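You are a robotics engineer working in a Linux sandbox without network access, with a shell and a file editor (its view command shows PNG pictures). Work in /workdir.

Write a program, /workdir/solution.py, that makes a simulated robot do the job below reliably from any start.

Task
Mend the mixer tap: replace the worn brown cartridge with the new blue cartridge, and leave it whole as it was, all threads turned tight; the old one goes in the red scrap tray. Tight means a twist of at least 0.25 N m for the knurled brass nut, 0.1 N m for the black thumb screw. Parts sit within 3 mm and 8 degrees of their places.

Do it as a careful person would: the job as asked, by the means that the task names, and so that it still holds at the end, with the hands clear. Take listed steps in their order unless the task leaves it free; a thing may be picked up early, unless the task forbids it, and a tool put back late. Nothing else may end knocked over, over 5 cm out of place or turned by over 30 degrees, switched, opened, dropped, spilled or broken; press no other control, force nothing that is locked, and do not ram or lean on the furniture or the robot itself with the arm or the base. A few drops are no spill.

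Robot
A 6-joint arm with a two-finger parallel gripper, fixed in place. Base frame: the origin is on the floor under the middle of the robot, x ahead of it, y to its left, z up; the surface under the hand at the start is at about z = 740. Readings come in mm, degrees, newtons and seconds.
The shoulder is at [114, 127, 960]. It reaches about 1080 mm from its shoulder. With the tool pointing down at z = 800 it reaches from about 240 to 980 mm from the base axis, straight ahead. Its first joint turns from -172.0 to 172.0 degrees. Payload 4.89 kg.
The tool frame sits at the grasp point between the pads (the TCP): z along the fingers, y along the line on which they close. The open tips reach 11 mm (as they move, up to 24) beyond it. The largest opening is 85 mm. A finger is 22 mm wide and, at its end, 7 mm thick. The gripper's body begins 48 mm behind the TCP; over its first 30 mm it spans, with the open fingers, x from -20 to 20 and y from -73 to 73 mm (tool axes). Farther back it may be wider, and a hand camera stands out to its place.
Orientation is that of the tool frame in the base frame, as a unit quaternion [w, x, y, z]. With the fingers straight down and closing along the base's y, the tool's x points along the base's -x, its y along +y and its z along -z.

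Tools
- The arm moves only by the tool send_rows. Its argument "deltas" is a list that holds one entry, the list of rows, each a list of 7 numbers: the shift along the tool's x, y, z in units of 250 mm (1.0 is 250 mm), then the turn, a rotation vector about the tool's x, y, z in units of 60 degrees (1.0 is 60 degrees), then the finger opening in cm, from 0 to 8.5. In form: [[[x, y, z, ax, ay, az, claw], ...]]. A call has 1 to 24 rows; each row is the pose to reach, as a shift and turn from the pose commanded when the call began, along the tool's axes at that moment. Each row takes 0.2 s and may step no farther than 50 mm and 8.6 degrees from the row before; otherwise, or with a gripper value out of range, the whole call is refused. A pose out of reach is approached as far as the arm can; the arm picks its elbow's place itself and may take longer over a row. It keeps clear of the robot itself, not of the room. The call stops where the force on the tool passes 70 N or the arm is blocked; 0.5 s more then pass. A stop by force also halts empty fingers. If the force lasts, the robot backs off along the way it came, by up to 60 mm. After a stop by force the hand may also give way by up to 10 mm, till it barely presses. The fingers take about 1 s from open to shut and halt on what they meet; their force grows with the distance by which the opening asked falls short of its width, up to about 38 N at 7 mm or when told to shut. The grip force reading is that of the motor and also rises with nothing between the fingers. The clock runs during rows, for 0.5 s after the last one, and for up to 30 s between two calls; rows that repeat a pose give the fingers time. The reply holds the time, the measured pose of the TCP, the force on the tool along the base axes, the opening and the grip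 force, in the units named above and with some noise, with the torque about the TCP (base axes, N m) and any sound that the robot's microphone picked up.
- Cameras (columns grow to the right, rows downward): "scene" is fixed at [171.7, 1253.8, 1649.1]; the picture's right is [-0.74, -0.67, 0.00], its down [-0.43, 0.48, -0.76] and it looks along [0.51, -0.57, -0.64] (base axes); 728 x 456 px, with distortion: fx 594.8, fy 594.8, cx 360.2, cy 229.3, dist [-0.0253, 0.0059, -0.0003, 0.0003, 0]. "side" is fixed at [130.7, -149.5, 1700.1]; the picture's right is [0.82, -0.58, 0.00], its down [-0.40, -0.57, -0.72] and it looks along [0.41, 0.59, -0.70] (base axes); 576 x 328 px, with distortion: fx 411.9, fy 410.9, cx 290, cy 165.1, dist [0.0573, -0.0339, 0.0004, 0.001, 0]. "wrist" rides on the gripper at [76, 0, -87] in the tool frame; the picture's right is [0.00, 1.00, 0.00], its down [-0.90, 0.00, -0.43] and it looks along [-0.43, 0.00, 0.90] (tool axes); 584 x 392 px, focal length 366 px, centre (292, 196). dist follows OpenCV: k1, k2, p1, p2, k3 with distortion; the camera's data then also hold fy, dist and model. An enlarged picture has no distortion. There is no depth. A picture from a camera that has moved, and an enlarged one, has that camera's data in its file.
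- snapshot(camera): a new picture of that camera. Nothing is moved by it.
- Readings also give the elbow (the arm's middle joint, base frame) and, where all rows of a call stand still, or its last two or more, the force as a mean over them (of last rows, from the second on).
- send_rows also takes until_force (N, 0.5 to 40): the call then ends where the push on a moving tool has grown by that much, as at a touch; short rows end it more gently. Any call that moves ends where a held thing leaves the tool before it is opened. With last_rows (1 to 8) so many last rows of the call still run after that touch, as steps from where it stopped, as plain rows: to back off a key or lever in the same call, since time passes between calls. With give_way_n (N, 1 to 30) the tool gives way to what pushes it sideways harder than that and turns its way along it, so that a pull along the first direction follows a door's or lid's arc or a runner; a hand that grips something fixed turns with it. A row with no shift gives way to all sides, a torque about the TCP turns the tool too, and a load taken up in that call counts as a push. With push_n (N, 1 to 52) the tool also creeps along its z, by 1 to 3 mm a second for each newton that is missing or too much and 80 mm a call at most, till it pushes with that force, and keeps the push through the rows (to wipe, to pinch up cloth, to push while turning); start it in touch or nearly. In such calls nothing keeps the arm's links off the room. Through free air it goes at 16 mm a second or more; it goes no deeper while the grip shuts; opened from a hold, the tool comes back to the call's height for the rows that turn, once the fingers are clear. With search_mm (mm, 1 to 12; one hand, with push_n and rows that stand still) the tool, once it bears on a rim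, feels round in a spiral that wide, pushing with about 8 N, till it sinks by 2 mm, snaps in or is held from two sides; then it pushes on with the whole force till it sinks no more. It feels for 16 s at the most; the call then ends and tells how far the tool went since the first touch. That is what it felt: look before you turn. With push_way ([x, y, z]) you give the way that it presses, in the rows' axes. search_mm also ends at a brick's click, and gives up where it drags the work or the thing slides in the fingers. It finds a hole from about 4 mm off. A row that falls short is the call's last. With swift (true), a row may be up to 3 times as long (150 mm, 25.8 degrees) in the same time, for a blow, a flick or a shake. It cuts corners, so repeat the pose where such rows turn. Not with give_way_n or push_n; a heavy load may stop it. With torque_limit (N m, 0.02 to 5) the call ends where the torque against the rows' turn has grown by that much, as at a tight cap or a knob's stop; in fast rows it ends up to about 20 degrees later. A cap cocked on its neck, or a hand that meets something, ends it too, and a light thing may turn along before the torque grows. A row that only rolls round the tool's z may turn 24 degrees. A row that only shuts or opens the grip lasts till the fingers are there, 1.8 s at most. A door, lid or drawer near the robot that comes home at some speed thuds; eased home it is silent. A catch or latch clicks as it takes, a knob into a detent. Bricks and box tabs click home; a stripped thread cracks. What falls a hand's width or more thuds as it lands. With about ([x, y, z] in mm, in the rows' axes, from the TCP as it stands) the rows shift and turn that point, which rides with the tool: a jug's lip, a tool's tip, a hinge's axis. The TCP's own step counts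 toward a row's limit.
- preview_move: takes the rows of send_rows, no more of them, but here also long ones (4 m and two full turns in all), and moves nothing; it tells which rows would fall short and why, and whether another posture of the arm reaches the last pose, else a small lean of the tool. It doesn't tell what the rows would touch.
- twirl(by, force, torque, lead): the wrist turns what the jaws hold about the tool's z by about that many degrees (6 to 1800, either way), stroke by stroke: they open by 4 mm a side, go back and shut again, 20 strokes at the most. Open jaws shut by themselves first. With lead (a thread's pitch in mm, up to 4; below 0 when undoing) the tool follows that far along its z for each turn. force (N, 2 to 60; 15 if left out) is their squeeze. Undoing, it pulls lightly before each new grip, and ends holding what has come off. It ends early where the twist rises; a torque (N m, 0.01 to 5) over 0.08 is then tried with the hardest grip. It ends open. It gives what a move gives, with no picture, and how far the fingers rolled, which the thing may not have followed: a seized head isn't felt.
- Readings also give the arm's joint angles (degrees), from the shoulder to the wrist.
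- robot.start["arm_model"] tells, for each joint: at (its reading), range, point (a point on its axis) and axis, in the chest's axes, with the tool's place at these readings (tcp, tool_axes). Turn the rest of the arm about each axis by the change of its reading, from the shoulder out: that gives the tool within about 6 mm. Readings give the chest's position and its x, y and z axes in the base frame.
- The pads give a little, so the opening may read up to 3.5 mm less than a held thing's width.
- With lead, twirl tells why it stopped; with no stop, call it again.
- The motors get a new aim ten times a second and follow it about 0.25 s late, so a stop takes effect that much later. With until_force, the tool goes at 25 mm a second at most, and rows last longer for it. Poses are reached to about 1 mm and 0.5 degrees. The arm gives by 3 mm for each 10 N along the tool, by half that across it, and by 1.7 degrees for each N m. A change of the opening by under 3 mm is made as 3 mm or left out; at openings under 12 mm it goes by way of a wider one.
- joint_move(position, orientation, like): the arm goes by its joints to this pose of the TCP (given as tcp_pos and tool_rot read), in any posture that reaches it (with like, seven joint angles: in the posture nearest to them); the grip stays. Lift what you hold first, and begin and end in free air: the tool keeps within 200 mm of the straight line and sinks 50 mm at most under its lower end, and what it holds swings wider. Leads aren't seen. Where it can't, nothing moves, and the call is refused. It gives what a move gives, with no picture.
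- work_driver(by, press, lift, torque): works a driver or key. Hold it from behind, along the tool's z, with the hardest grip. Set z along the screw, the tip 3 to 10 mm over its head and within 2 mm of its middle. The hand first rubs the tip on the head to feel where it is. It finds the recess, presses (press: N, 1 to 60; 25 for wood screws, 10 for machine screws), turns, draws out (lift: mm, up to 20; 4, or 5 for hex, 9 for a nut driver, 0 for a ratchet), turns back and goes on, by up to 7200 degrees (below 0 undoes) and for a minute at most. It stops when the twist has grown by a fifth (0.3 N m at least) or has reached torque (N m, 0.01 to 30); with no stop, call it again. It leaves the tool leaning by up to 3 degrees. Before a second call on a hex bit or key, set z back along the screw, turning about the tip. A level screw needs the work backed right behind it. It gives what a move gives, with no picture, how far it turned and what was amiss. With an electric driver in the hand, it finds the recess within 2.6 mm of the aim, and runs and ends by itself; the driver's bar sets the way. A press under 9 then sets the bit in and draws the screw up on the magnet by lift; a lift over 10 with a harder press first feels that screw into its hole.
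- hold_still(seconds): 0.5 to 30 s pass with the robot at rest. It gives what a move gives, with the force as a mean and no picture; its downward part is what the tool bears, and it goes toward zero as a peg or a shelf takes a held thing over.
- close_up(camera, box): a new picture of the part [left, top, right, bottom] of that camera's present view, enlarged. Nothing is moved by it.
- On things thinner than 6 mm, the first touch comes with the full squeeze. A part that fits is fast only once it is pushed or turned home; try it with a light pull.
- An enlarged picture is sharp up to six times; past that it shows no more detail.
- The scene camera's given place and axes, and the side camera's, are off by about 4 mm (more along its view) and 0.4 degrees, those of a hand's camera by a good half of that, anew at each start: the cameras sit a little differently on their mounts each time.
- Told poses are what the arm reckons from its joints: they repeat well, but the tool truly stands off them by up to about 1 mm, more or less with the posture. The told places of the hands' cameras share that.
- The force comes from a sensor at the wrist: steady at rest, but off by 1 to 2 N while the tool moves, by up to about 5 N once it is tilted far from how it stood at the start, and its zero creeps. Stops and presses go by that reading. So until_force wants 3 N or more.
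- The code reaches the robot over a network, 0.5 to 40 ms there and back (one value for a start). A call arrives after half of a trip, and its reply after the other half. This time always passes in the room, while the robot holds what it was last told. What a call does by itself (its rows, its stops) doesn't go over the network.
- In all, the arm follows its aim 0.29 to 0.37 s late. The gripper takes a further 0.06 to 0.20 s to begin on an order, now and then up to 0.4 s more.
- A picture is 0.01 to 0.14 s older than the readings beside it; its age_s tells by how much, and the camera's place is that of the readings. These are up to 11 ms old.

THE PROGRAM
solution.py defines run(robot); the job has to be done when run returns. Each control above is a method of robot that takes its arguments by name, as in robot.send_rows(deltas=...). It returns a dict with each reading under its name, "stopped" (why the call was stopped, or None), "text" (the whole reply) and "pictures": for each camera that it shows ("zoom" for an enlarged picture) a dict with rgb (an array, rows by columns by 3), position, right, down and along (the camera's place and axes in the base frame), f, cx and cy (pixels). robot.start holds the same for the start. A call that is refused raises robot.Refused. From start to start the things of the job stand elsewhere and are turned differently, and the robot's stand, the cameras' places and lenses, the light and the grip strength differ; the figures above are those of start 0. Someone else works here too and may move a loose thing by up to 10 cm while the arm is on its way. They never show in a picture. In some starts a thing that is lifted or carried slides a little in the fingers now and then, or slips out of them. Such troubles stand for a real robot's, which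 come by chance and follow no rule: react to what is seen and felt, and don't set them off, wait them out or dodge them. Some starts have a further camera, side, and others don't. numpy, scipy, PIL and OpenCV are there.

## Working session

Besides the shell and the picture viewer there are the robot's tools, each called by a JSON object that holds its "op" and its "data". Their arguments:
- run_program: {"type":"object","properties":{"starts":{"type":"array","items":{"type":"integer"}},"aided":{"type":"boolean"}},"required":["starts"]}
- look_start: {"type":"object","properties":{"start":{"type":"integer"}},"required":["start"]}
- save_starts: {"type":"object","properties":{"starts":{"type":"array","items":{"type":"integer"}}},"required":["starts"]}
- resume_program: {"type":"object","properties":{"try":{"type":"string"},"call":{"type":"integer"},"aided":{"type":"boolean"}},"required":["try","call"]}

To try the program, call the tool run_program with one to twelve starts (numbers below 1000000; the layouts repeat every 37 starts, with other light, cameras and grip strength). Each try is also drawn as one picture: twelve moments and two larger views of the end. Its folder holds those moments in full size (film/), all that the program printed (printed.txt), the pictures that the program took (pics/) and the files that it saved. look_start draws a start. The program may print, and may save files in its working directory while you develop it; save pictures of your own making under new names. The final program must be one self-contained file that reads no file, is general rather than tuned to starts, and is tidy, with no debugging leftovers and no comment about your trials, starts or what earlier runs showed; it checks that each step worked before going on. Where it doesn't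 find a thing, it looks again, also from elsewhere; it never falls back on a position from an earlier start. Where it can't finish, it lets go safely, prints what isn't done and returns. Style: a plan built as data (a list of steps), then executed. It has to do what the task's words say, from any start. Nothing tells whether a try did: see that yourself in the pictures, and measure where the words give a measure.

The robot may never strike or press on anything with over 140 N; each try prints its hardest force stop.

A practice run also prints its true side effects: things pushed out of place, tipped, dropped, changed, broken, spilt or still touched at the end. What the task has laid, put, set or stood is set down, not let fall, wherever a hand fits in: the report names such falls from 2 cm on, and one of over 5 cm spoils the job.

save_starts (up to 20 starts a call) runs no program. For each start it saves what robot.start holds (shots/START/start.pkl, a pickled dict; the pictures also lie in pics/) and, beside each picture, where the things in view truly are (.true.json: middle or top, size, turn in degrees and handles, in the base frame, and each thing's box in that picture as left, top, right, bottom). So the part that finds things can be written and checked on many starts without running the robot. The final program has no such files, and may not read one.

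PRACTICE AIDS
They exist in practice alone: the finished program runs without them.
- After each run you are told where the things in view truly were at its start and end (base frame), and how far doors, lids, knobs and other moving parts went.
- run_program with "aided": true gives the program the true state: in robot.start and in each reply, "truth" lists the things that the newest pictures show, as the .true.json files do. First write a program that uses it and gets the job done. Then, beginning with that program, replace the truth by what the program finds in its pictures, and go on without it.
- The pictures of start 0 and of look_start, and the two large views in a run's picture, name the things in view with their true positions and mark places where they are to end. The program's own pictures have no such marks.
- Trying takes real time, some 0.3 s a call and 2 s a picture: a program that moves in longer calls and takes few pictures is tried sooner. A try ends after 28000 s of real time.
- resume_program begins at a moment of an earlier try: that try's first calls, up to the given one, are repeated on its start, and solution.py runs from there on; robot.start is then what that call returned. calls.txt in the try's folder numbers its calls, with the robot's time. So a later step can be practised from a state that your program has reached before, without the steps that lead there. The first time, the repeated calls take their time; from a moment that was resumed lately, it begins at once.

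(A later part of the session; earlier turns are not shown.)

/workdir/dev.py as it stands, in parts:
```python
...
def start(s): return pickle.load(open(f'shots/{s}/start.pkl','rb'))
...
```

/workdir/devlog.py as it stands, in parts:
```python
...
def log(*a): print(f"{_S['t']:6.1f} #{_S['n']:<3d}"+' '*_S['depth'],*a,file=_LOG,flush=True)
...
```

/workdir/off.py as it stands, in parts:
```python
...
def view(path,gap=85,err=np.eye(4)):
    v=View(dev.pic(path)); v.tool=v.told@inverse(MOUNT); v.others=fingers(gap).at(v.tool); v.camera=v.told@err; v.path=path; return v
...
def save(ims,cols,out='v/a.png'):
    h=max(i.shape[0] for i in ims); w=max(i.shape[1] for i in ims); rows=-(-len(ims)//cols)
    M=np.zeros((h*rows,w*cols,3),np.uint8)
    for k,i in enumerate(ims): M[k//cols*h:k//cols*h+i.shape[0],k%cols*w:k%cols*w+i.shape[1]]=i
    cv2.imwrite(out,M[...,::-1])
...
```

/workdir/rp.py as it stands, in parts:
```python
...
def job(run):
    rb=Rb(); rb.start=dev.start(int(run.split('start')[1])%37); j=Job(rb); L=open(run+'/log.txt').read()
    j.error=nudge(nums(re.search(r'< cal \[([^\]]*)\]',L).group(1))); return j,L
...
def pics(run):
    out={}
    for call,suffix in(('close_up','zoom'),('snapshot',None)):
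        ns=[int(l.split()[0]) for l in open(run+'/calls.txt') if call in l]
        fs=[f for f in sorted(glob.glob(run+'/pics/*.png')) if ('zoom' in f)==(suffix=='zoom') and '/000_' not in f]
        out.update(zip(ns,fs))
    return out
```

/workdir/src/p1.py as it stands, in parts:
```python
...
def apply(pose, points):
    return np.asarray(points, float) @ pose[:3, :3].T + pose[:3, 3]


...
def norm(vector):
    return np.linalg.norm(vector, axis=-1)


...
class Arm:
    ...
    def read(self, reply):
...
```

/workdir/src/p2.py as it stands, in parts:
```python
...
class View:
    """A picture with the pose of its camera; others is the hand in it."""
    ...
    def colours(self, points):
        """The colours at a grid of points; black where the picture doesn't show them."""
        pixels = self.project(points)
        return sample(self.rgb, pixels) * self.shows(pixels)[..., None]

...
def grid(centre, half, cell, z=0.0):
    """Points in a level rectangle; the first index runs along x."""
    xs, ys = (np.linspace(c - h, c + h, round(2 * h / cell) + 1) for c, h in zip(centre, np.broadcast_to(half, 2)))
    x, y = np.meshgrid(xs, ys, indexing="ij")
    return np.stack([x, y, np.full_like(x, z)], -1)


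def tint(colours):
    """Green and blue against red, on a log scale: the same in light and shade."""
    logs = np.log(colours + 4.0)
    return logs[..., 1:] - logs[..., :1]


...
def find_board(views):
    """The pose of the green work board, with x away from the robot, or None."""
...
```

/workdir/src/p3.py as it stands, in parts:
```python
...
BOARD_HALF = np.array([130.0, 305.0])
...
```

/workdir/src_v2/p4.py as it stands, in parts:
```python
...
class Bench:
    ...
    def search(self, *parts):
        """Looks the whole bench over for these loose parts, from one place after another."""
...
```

```bash
cd /workdir; sed -n '/> take worn/,$p' runs/022_start9/log.txt | grep -v "close_up\|snapshot" | head -60 | sed 's/  */ /g' | cut -c1-200
```

```text
 233.2 #138 > take worn cartridge
 233.2 #138 > locate worn cartridge
 235.1 #139 .5 [-46.7, 156.8, 1.1, 0.0, 0.8, -24.7, 53.5] p[773.4, 456.3, 929.6] j0.2 F[-0.2, 0.5, -1.0] T0.0 g54.0
 235.1 #140 settle tap [775.6 456.85 749.36] h-140 share 0.90
 235.1 #140 settle cover [729.97 586.33 749.02] h-120 share 0.74
 235.1 #140 settle lever [857.21 364.66 753.55] h-150 share 0.82
 235.1 #140 > measure tap
 235.1 #141 settle tap [775.6 456.91 749.26] h-140 share 0.90
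 235.1 #141 < measure True s0.90 tap at [775.6 456.91 749.26] h-140.3 lean0.0 | err[-0.26 -0.05 0.26] -0.3 tilt0
 235.1 #141 > surround worn cartridge
 238.6 #142 .4 [0.0, 0.0, 0.0, 0.0, 0.0, -86.4, 22.0] p[774.2, 456.5, 929.9] j-86.5 F[-0.1, -0.3, -1.0] T0.01 g22.0
 240.0 #143 .4 [-0.4, -0.9, 0.0, -0.0, -0.0, -19.8, 22.0] p[775.1, 457.0, 930.2] j-106.0 F[-0.6, 0.4, -0.1] T0.01 g22.0
 240.9 #144 .1 [-0.0, 0.0, 20.3, 0.0, 0.0, 0.0, 22.0] p[774.8, 456.8, 909.7] j-106.0 F[-0.2, 0.6, -0.4] T0.0 g22.0
 242.5 #145 .5 [0.4, -0.7, 20.0, 0.0, 0.0, -0.0, 22.0] {'until_force': 4.0} p[775.8, 457.3, 889.4] j-106.0 F[0.0, 0.1, -0.1] T0.01 g22.0
 243.6 #146 .2 [0.0, 0.0, 0.0, 0.0, 0.0, 0.0, 22.0] p[775.8, 457.3, 889.6] j-106.0 F[-0.31, 0.13, -0.16] T0.01 g22.0
 244.8 #147 .1 [0.0, 0.0, 0.0, 0.0, 0.0, 0.0, 0.0] p[775.7, 457.3, 889.5] j-106.0 F[-0.3, 0.11, -0.15] T0.03 g8.0
 244.8 #147 > lift worn cartridge
 246.7 #148 TRUTH worn brown cartridge [775.0, 456.0, 850.0] #147 -> [775.0, 455.0, 872.0] -50.0 0
 246.7 #148 .6 [-0.0, -0.0, -22.0, 0.0, -0.0, 0.0, 0.0] {'until_force': 7} p[776.1, 456.5, 911.3] j-106.1 F[-0.7, 0.0, -1.5] T0.0 g8.0
 247.8 #149 TRUTH worn brown cartridge [775.0, 455.0, 872.0] #148 -> [783.0, 469.0, 859.0] -47.0 41
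 247.8 #149 .2 [0.0, -0.0, -18.6, 0.0, 0.0, 0.0, 0.0] p[775.4, 457.4, 930.4] j-106.0 F[-0.3, 1.1, -0.6] T0.01 g0.0 stopped in row 2: the held thing left the tool; the commanded pose is 
 247.8 #149 ! lift the arm was stopped in row 2: the held thing left the tool; the commanded pose is now the measured one [('worn brown cartridge', [783.0, 469.0, 859.0], -47.0, 41, 149)]
 247.8 #149 > recover
 248.9 #150 .2 [0.0, 0.0, 0.0, 0.0, 0.0, 0.0, 0.0] p[775.4, 457.3, 930.3] j-106.0 F[-0.51, 0.94, -0.66] T0.0 g0.0
 250.1 #151 .1 [0.0, 0.0, 0.0, 0.0, 0.0, 0.0, 20.0] p[775.4, 457.3, 930.3] j-106.0 F[-0.52, 0.95, -0.66] T-0.01 g19.9
 250.1 #151 > seek worn cartridge
 250.1 #151 > gauge worn cartridge
 250.1 #151 > locate worn cartridge
 251.7 #152 .4 [0.0, 0.0, 0.0, 0.0, 0.0, 86.0, 20.0] p[775.4, 457.4, 930.5] j-19.8 F[-0.7, 0.1, -0.6] T0.0 g19.9
 253.1 #153 .4 [1.0, -0.5, 0.4, 0.0, -0.0, 20.2, 20.0] p[775.2, 455.8, 930.5] j0.2 F[-0.1, 0.5, -0.3] T0.0 g19.9
 253.1 #154 settle tap [775.58 456.71 749.5 ] h-140 share 0.64
 253.1 #154 settle cover [729.96 586.11 748.95] h-120 share 0.75
 253.1 #154 settle lever [857.14 364.52 753.52] h-150 share 0.82
 253.1 #154 > measure tap
 253.1 #155 settle tap [775.6 456.72 749.23] h-140 share 0.61
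 253.1 #155 < measure True s0.61 tap at [775.6 456.72 749.23] h-140.3 lean0.0 | err[-0.27 -0.24 0.23] -0.3 tilt0
 253.1 #156 < gauge False s0.38 worn cartridge at [775.6 456.72 821.23] h-140.3 lean0.0 rel[ 0. 0. 72. 0. 0. 0.] | err[ -8.56 -13.24 -8.77] -3.3 tilt41
 253.1 #156 > gauge worn cartridge
 253.1 #156 > locate worn cartridge
 257.5 #157 .5 [0.0, 0.0, 0.0, 0.0, 0.0, 99.8, 20.0] p[774.9, 456.2, 930.0] j100.1 F[-0.6, 0.8, -0.2] T0.0 g19.9
 259.0 #158 .4 [-0.2, -0.0, 0.0, 0.0, 0.0, 20.2, 20.0] p[774.9, 456.2, 930.1] j120.4 F[-0.7, 0.6, 0.2] T0.01 g19.9
 259.0 #159 settle tap [777.62 459.96 748.63] h-140 share 0.42
 259.0 #159 settle tap [777.57 459.82 748.4 ] h-140 share 0.44
 259.0 #159 settle tap [770.18 374.08 749.3 ] h41 share 0.19
 259.0 #159 settle tap [712.3 348.67 749.03] h79 share 0.18
 259.0 #159 settle tap [713.61 338.3 748.99] h76 share 0.31
 259.0 #159 spot tap [777.57 459.82 748.4 ] share 0.44
 259.0 #159 settle lever [857.46 364.94 753.44] h-150 share 0.88
 259.0 #159 settle new cartridge [804.79 243.8 749. ] h-73 share 0.00
 259.0 #159 spot new cartridge None share 0.00
 259.0 #159 > measure tap
 259.0 #160 settle tap [775.69 456.78 749.03] h-141 share 0.52
 259.0 #160 < measure True s0.52 tap at [775.69 456.78 749.03] h-140.5 lean0.0 | err[-0.24 -0.1 0.03] -0.5 tilt0
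 259.0 #161 < gauge False s0.35 worn cartridge at [775.69 456.78 821.03] h-140.5 lean0.0 rel[ 0. 0. 72. 0. 0. 0.] | err[ -8.47 -13.18 -8.97] -3.5 tilt41
 269.3 #162 .4 [0.0, 0.0, 0.0, 0.0, 0.0, -75.5, 20.0] p[774.8, 456.3, 930.1] j44.5 F[0.2, 0.2, -0.7] T0.01 g19.9
 271.1 #163 .6 [101.4, -41.8, -170.0, -0.0, 0.0, -22.8, 20.0] p[665.5, 454.3, 1100.4] j25.1 F[-0.7, -0.3, -0.7] T0.0 g19.9
 271.1 #164 settle worn cartridge [798.54 463.29 761.53] h34 share 0.00
 271.1 #164 settle worn cartridge [836.78 480.73 749. ] h-64 share 0.38
 271.1 #164 settle worn cartridge [808.33 458.28 761.53] h86 share 0.46
 271.1 #164 settle worn cartridge [787.94 732.21 740.01] h142 share 0.37
```

View /workdir/runs/022_start9/film.png

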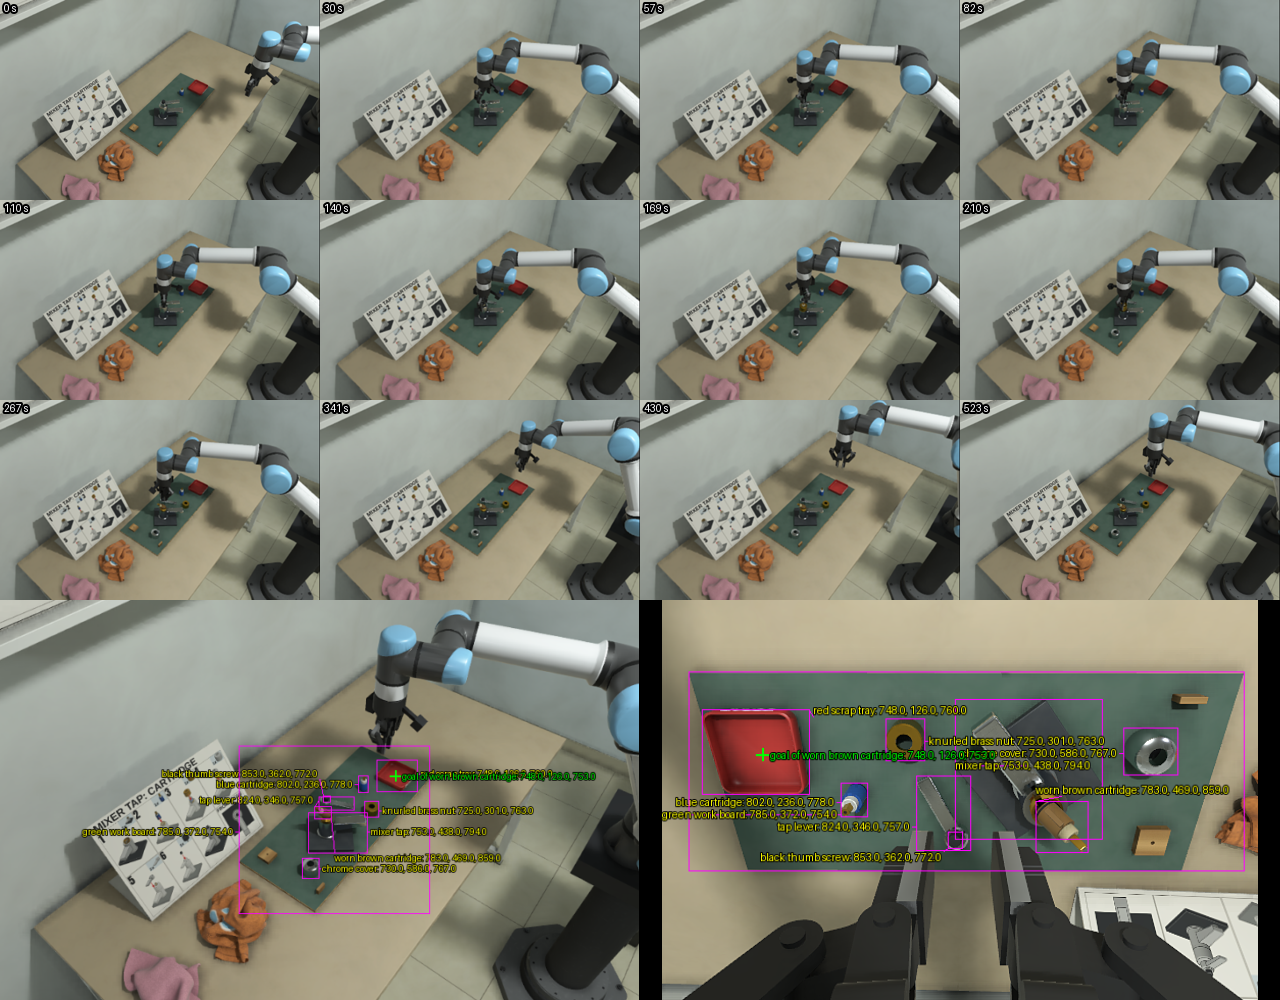

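```bash
cd /workdir && grep -B4 -A1 "left the tool" runs/022_start16/log.txt | sed 's/  */ /g' | cut -c1-170; echo; grep -B4 -A1 "left the tool" runs/019_start11/log.txt | sed 's/  */ /g' | cut -c1-170 | head -8;  echo; grep -A22 "> recover" runs/022_start16/log.txt | grep "<\|TRUTH\|>" | sed 's/  */ /g' | cut -c1-150
```

```text
 275.1 #178 > lift new cartridge
 276.1 #179 TRUTH blue cartridge [778.0, 198.0, 778.0] #178 -> [778.0, 199.0, 786.0] 68.0 0
 276.1 #179 .2 [0.0, 0.0, -8.0, 0.0, 0.0, 0.0, 0.0] {'until_force': 7} p[775.6, 198.2, 824.3] j116.5 F[0.0, -0.5, -0.2] T0.0 g8.1
 277.7 #180 TRUTH blue cartridge [778.0, 199.0, 786.0] #179 -> [818.0, 172.0, 763.0] 54.0 90
 277.7 #180 .6 [0.0, 0.0, -105.0, 0.0, -0.0, 0.0, 0.0] p[775.3, 198.0, 929.4] j116.5 F[0.1, -0.5, -0.1] T-0.01 g0.0 stopped in row 6: the held thing left the tool; the co
 277.7 #180 ! lift the arm was stopped in row 6: the held thing left the tool; the commanded pose is now the measured one [('blue cartridge', [818.0, 172.0, 763.0], 54.0,
 277.7 #180 > recover
--
 592.2 #415 TRUTH black thumb screw [759.0, 469.0, 772.0] #414 -> [759.0, 468.0, 779.0] 118.0 16
 592.2 #415 .2 [-2.2, 0.0, -7.7, 0.0, 0.0, 0.0, 0.0] {'until_force': 7} p[758.0, 468.3, 785.6] j25.8 F[-0.1, -0.5, -0.6] T0.01 g32.0
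 593.5 #416 TRUTH tap lever [727.0, 469.0, 764.0] #415 -> [737.0, 469.0, 757.0] -91.0 16
 593.5 #416 TRUTH black thumb screw [759.0, 468.0, 779.0] #415 -> [770.0, 468.0, 772.0] 123.0 16
 593.5 #416 .7 [-39.6, 0.0, -138.2, 0.0, 0.0, 0.0, 0.0] p[758.1, 468.4, 878.9] j25.8 F[-0.5, -0.6, 0.4] T0.01 g0.0 stopped in row 4: the held thing left the tool; the com
 593.5 #416 ! lift the arm was stopped in row 4: the held thing left the tool; the commanded pose is now the measured one [('tap lever', [737.0, 469.0, 757.0], -91.0, 16,
 593.5 #416 > recover

 266.0 #186 .close_up {'camera': 'wrist', 'box': [182, 159, 408, 310]}
 266.0 #186 < inspect True s0.92 new cartridge at [770.4 378.36 861.25] h80.9 lean0.5 rel[ -0.9 -0.3 -68.96 0.11 0.35 -91.69] | err[ 0.47 0. -0.76] -1.1 tilt0
 266.0 #186 > locate tap
 267.7 #187 TRUTH blue cartridge [770.0, 380.0, 891.0] #186 -> [738.0, 345.0, 761.0] -44.0 90
 267.7 #187 .4 [0.0, 0.0, 0.0, 0.0, 0.0, -87.9, 0.0] p[769.6, 377.7, 929.8] j-62.0 F[0.1, 0.3, 0.2] T-0.04 g0.0 heard: thud stopped in row 4: the held thing left the tool
 267.7 #187 ! locate the arm was stopped in row 4: the held thing left the tool; the commanded pose is now the measured one [('mixer tap', [701.0, 511.0, 794.0], -68.0, 0
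 267.7 #187 ! offer the arm was stopped in row 4: the held thing left the tool; the commanded pose is now the measured one [('blue cartridge', [738.0, 345.0, 761.0], -44.
 267.7 #187 > recover

 277.7 #180 > recover
 280.7 #183 > seek new cartridge
 504.8 #342 > recover
 507.9 #343 > gauge nut
 507.9 #343 > locate nut
 510.3 #346 > measure tap
 510.3 #347 < measure True s0.82 tap at [747.89 343.44 748.92] h166.9 lean0.0 | err[ 0.96 -0.82 -0.08] -0.1 tilt0
 510.3 #348 < gauge True s0.95 nut at [747.08 343.18 829.97] h166.9 lean1.1 rel[ 0.73 0.44 81.05 0.62 -0.87 0. ] | err[-0.69 -0.73 1.46] -89.1 tilt0
 510.3 #348 > tighten nut
 510.3 #348 > surround nut
 593.5 #416 > recover
 598.6 #419 > seek lever
 603.9 #423 < seek None s0.31 lever at [775.98 467.48 753.31] h179.8 lean16.0 | err[-0.1 -1.36 0.18] 0.8 tilt16
 603.9 #423 > offer lever
 603.9 #423 > take lever
 603.9 #423 > locate lever
```

```bash
cd /workdir && sed -n '/> lay_aside lever/,/> set_down lever/p' runs/022_start4/log.txt | grep -v "close_up\|settle" | sed 's/  */ /g' | cut -c1-150 | head -40; ls runs/022_start4/pics | head -30 | tr '\n' ' '
```

```text
 115.6 #66 > lay_aside lever
 117.6 #67 TRUTH tap lever [750.0, 472.0, 917.0] #66 -> [713.0, 540.0, 917.0] -56.0 4
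 117.6 #67 TRUTH black thumb screw [775.0, 499.0, 925.0] #66 -> [743.0, 560.0, 925.0] 155.0 4
 117.6 #67 .3 [-25.1, 63.1, 0.0, 0.0, 0.0, 14.5, 0.0] p[744.0, 560.4, 930.0] j-3.6 F[0.2, 0.2, -0.8] T0.0 g32.0
 117.6 #68 .snapshot {'camera': 'wrist'}
 121.8 #69 TRUTH tap lever [713.0, 540.0, 917.0] #68 -> [827.0, 306.0, 917.0] -74.0 4
 121.8 #69 TRUTH black thumb screw [743.0, 560.0, 925.0] #68 -> [862.0, 317.0, 924.0] 137.0 4
 121.8 #69 .8 [38.5, -268.2, 0.0, 0.0, -0.0, 17.9, 0.0] p[862.9, 316.7, 929.7] j-3.9 F[0.2, 0.6, -0.9] T0.01 g32.0
 121.8 #70 .snapshot {'camera': 'wrist'}
 123.6 #71 TRUTH tap lever [827.0, 306.0, 917.0] #70 -> [829.0, 332.0, 917.0] -115.0 4
 123.6 #71 .2 [0.0, 0.0, 0.0, 0.0, 0.0, 40.4, 0.0] p[863.1, 317.2, 930.6] j36.5 F[0.0, 0.4, -0.6] T0.0 g32.0
 125.9 #72 TRUTH tap lever [829.0, 332.0, 917.0] #71 -> [720.0, 601.0, 916.0] -116.0 5
 125.9 #72 TRUTH black thumb screw [862.0, 317.0, 925.0] #71 -> [753.0, 586.0, 925.0] 96.0 5
 125.9 #72 .8 [209.5, 200.2, -0.0, -2.3, -1.1, 0.8, 0.0] p[753.1, 585.0, 930.0] j56.5 F[0.6, 0.0, -0.5] T0.01 g32.0
 125.9 #73 .snapshot {'camera': 'wrist'}
 127.8 #74 TRUTH tap lever [720.0, 601.0, 916.0] #73 -> [718.0, 576.0, 916.0] -76.0 6
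 127.8 #74 .2 [0.0, 0.0, 0.0, 0.0, 0.0, -40.3, 0.0] p[753.9, 585.3, 930.4] j16.4 F[0.5, 0.1, -0.4] T0.02 g32.0
 130.5 #75 TRUTH tap lever [718.0, 576.0, 916.0] #74 -> [821.0, 232.0, 917.0] -80.0 4
 130.5 #75 TRUTH black thumb screw [753.0, 585.0, 925.0] #74 -> [856.0, 238.0, 925.0] 132.0 4
 130.5 #75 .10 [-8.1, -362.1, -6.3, 1.1, 2.2, 4.2, 0.0] p[857.7, 238.5, 930.0] j-3.7 F[0.5, 0.5, -0.6] T0.0 g32.0
 130.5 #76 .snapshot {'camera': 'wrist'}
 130.5 #76 ! lay_aside there is no room for the lever [('tap lever', [821.0, 232.0, 917.0], -80.0, 4, 76)]
 130.5 #76 > recover
 131.9 #77 .2 [0.0, 0.0, 0.0, 0.0, 0.0, 0.0, 0.0] p[857.7, 238.7, 929.8] j-3.7 F[0.53, 0.47, -0.71] T0.01 g32.0
 131.9 #77 > lay_aside lever
 133.5 #78 TRUTH tap lever [821.0, 232.0, 917.0] #77 -> [825.0, 257.0, 917.0] -120.0 4
 133.5 #78 .2 [0.0, 0.0, 0.0, 0.0, 0.0, 40.2, 0.0] p[857.7, 238.8, 930.0] j36.3 F[0.2, 0.7, -0.3] T0.0 g32.0
 136.4 #79 TRUTH tap lever [825.0, 257.0, 917.0] #78 -> [680.0, 646.0, 916.0] -111.0 6
 136.4 #79 TRUTH black thumb screw [857.0, 239.0, 925.0] #78 -> [713.0, 632.0, 924.0] 100.0 6
 136.4 #79 .11 [316.4, 274.4, 0.0, -2.8, -1.1, -7.9, 0.0] p[713.8, 631.4, 929.9] j56.3 F[0.6, 0.1, -0.5] T0.0 g32.0
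 136.4 #80 .snapshot {'camera': 'wrist'}
 138.3 #81 TRUTH tap lever [680.0, 646.0, 916.0] #80 -> [679.0, 620.0, 915.0] -72.0 7
 138.3 #81 .2 [0.0, 0.0, 0.0, 0.0, 0.0, -40.2, 0.0] p[714.3, 631.4, 929.6] j16.5 F[0.1, 0.4, -0.3] T0.01 g32.0
 141.6 #82 TRUTH tap lever [679.0, 620.0, 915.0] #81 -> [826.0, 126.0, 917.0] -87.0 4
 141.6 #82 TRUTH black thumb screw [713.0, 631.0, 924.0] #81 -> [862.0, 128.0, 925.0] 124.0 4
 141.6 #82 .13 [23.4, -524.7, -12.7, 1.6, 2.5, 15.6, 0.0] p[863.2, 127.4, 930.0] j-3.7 F[0.2, 0.5, -0.7] T0.0 g32.0
 141.6 #83 .snapshot {'camera': 'wrist'}
 145.9 #84 TRUTH tap lever [826.0, 126.0, 917.0] #83 -> [703.0, 602.0, 914.0] -53.0 9
 145.9 #84 TRUTH black thumb screw [862.0, 128.0, 925.0] #83 -> [731.0, 624.0, 925.0] 159.0 9
 145.9 #84 .13 [100.9, 503.5, 0.0, -1.7, -4.2, -34.4, 0.0] p[731.8, 624.5, 930.3] j-3.8 F[1.2, 0.3, -0.5] T0.02 g32.0
000_scene.json 000_scene.png 000_side.json 000_side.png 000_wrist.json 000_wrist.png 001_scene.json 001_scene.png 002_side.json 002_side.png 004_wrist.json 004_wrist.png 008_wrist.json 008_wrist.png 009_zoom.json 009_zoom.png 013_wrist.json 013_wrist.png 014_zoom.json 014_zoom.png 017_wrist.json 017_wrist.png 018_zoom.json 018_zoom.png 022_wrist.json 022_wrist.png 023_zoom.json 023_zoom.png 071_wrist.json 071_wrist.png 
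```

```bash
cd /workdir && cat > e.py <<'E'
exec(open('rp.py').read())
run='runs/022_start4'; P=pics(run)
ims=[view(P[n]).data['rgb'] for n in (4,68,70,73,76,80)]
save(ims,3)
j,L=job(run)
j.board=find_board([View(q) for n,q in j.robot.start['pictures'].items() if n!='wrist'])
v=view(P[4]); j.green=np.median(tint(v.colours(apply(j.board, grid((0, 0), BOARD_HALF - 20, 8)))), (0, 1)); print(j.green)
for n in (68,70,73,76,80):
    v=view(P[n]); g=apply(j.board, grid((0, 0), BOARD_HALF - 20, 8)); c=v.colours(g); ok=c.sum(-1)>20
    t=tint(c)[ok]-j.green; near=norm(t)<0.25
    print(n,np.median(t[near],0),t[near].std(0),np.median(c[ok][near],0))
E
python3 e.py
```

```text
[0.27 0.19]
68 [-0.02 -0.01] [0.09 0.05] [56.14 73.95 68.57]
70 [0.01 0.01] [0.09 0.05] [54.45 74.86 68.56]
73 [-0.01 -0.01] [0.09 0.05] [53.27 68.93 64.21]
76 [0.01 0.01] [0.08 0.05] [60.5  81.74 74.65]
80 [-0.01 -0.  ] [0.09 0.05] [45.12 57.25 53.47]
```

View /workdir/v/a.png

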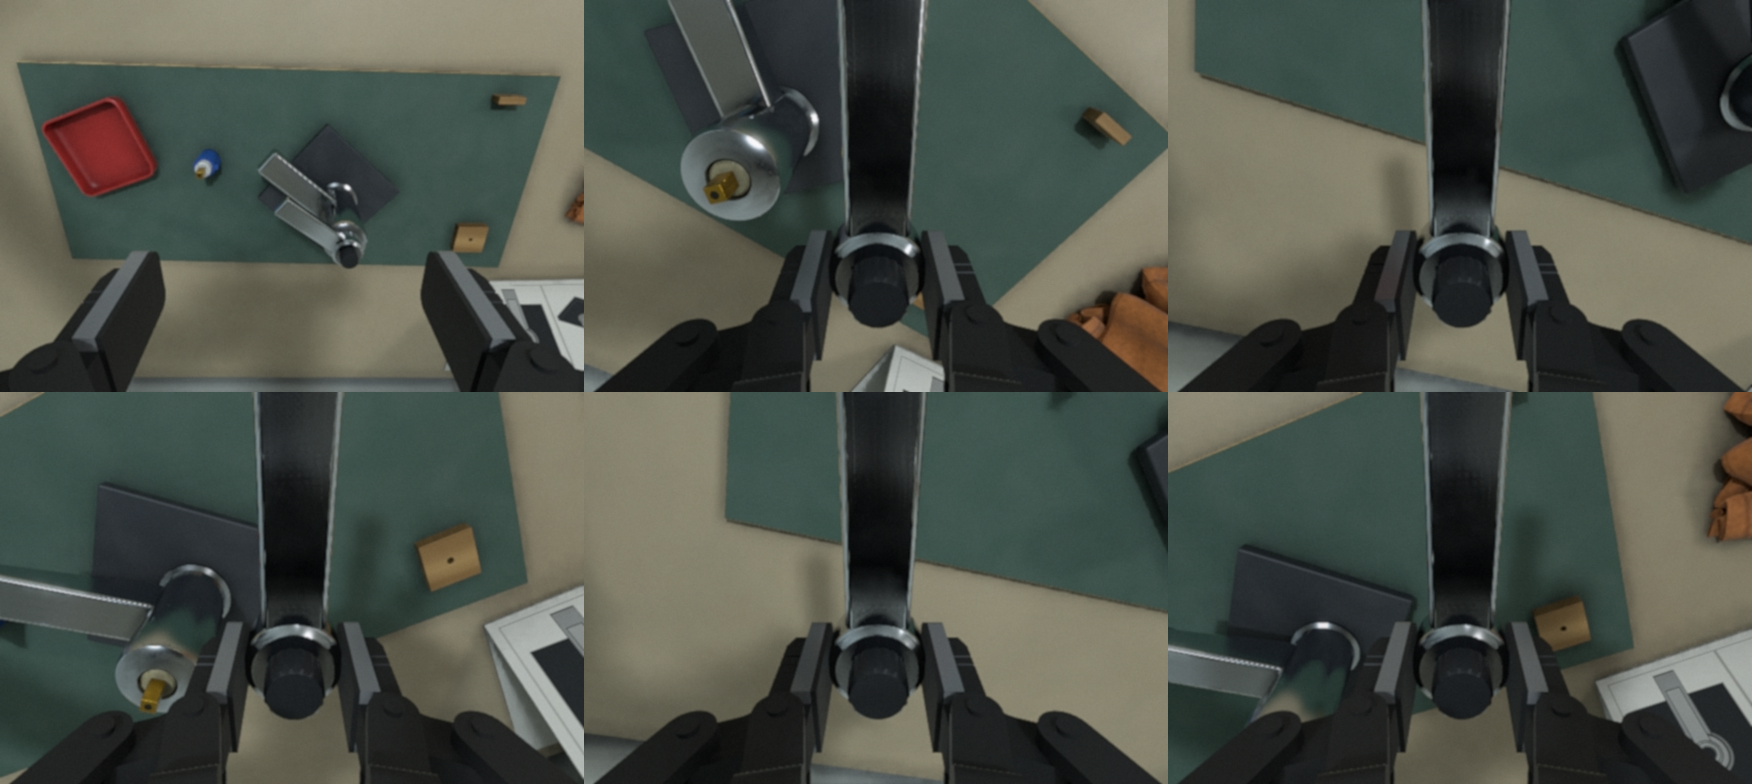

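```bash
cd /workdir && cp -r src src_v3 && python3 - <<'E'
import re,glob,numpy as np,collections
D=collections.defaultdict(list)
for f in glob.glob('runs/02[12]_*/log.txt'):
    L=open(f).read().split('\n')
    for i,l in enumerate(L):
        m=re.search(r'< gauge True s([\d.]+) ([a-z ]+) at .* rel\[([^\]]*)\]',l)
        if m:
            prev=[x for x in L[max(0,i-14):i] if '> check_seat' in x]
            D[m[2],bool(prev)].append((float(m[3].split()[2]),float(m[1])))
for k,v in D.items(): v=np.array(v); print(k,np.sort(v[:,0]).round(1),v[:,1].min())
E
grep -h "< measure\|< inspect" runs/022_*/log.txt | awk '{print $4,$5,$7,$8,$6}' | sed 's/ at / /' | awk '{k=$1" "$2" "$3; s=substr($NF,2); if(!(k in m)||s<m[k])m[k]=s; n[k]++} END{for(k in m)print k,n[k],m[k]}' | sort
```

```text
('new cartridge', True) [71.4 71.7 72.  72.1 72.2 72.3 72.4 72.6 72.6 72.7 72.9] 0.92
('nut', True) [80.1 80.4 80.5 80.5 80.6 80.6 80.6 80.6 80.7 80.9 80.9 81.  81.2 81.6] 0.88
('cover', True) [77.1 77.5 77.5 77.6 77.6 77.6 77.7 77.7 77.8 77.9 78.  78.1 78.1] 0.76
('lever', True) [114.8 115.  115.1 115.1 115.2 115.4 115.5 115.6 115.7 115.8 115.8 115.8
 116. ] 0.85
('thumb screw', False) [12.4 12.6 12.7 12.8 12.8 12.8 13.  13.  13.1 13.1 13.2 13.2 13.3] 0.81
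('thumb screw', True) [ 8.7  9.   9.5  9.6  9.8 10.  10.2 10.2 10.4 10.4 10.5 10.5 10.5] 0.84
('new cartridge', False) [72.2 72.4] 0.95
('nut', False) [81.] 0.95
inspect True cover 46 0.35
inspect True lever 46 0.79
inspect True lying 3 0.76
inspect True new 23 0.80
inspect True nut 46 0.88
inspect True worn 22 0.90
measure False nut 1 0.08
measure True cover 22 0.71
measure True lever 24 0.65
measure True lying 4 0.77
measure True new 24 0.92
measure True nut 23 0.79
measure True scrap 36 0.75
measure True tap 185 0.52
measure True worn 22 0.96
```

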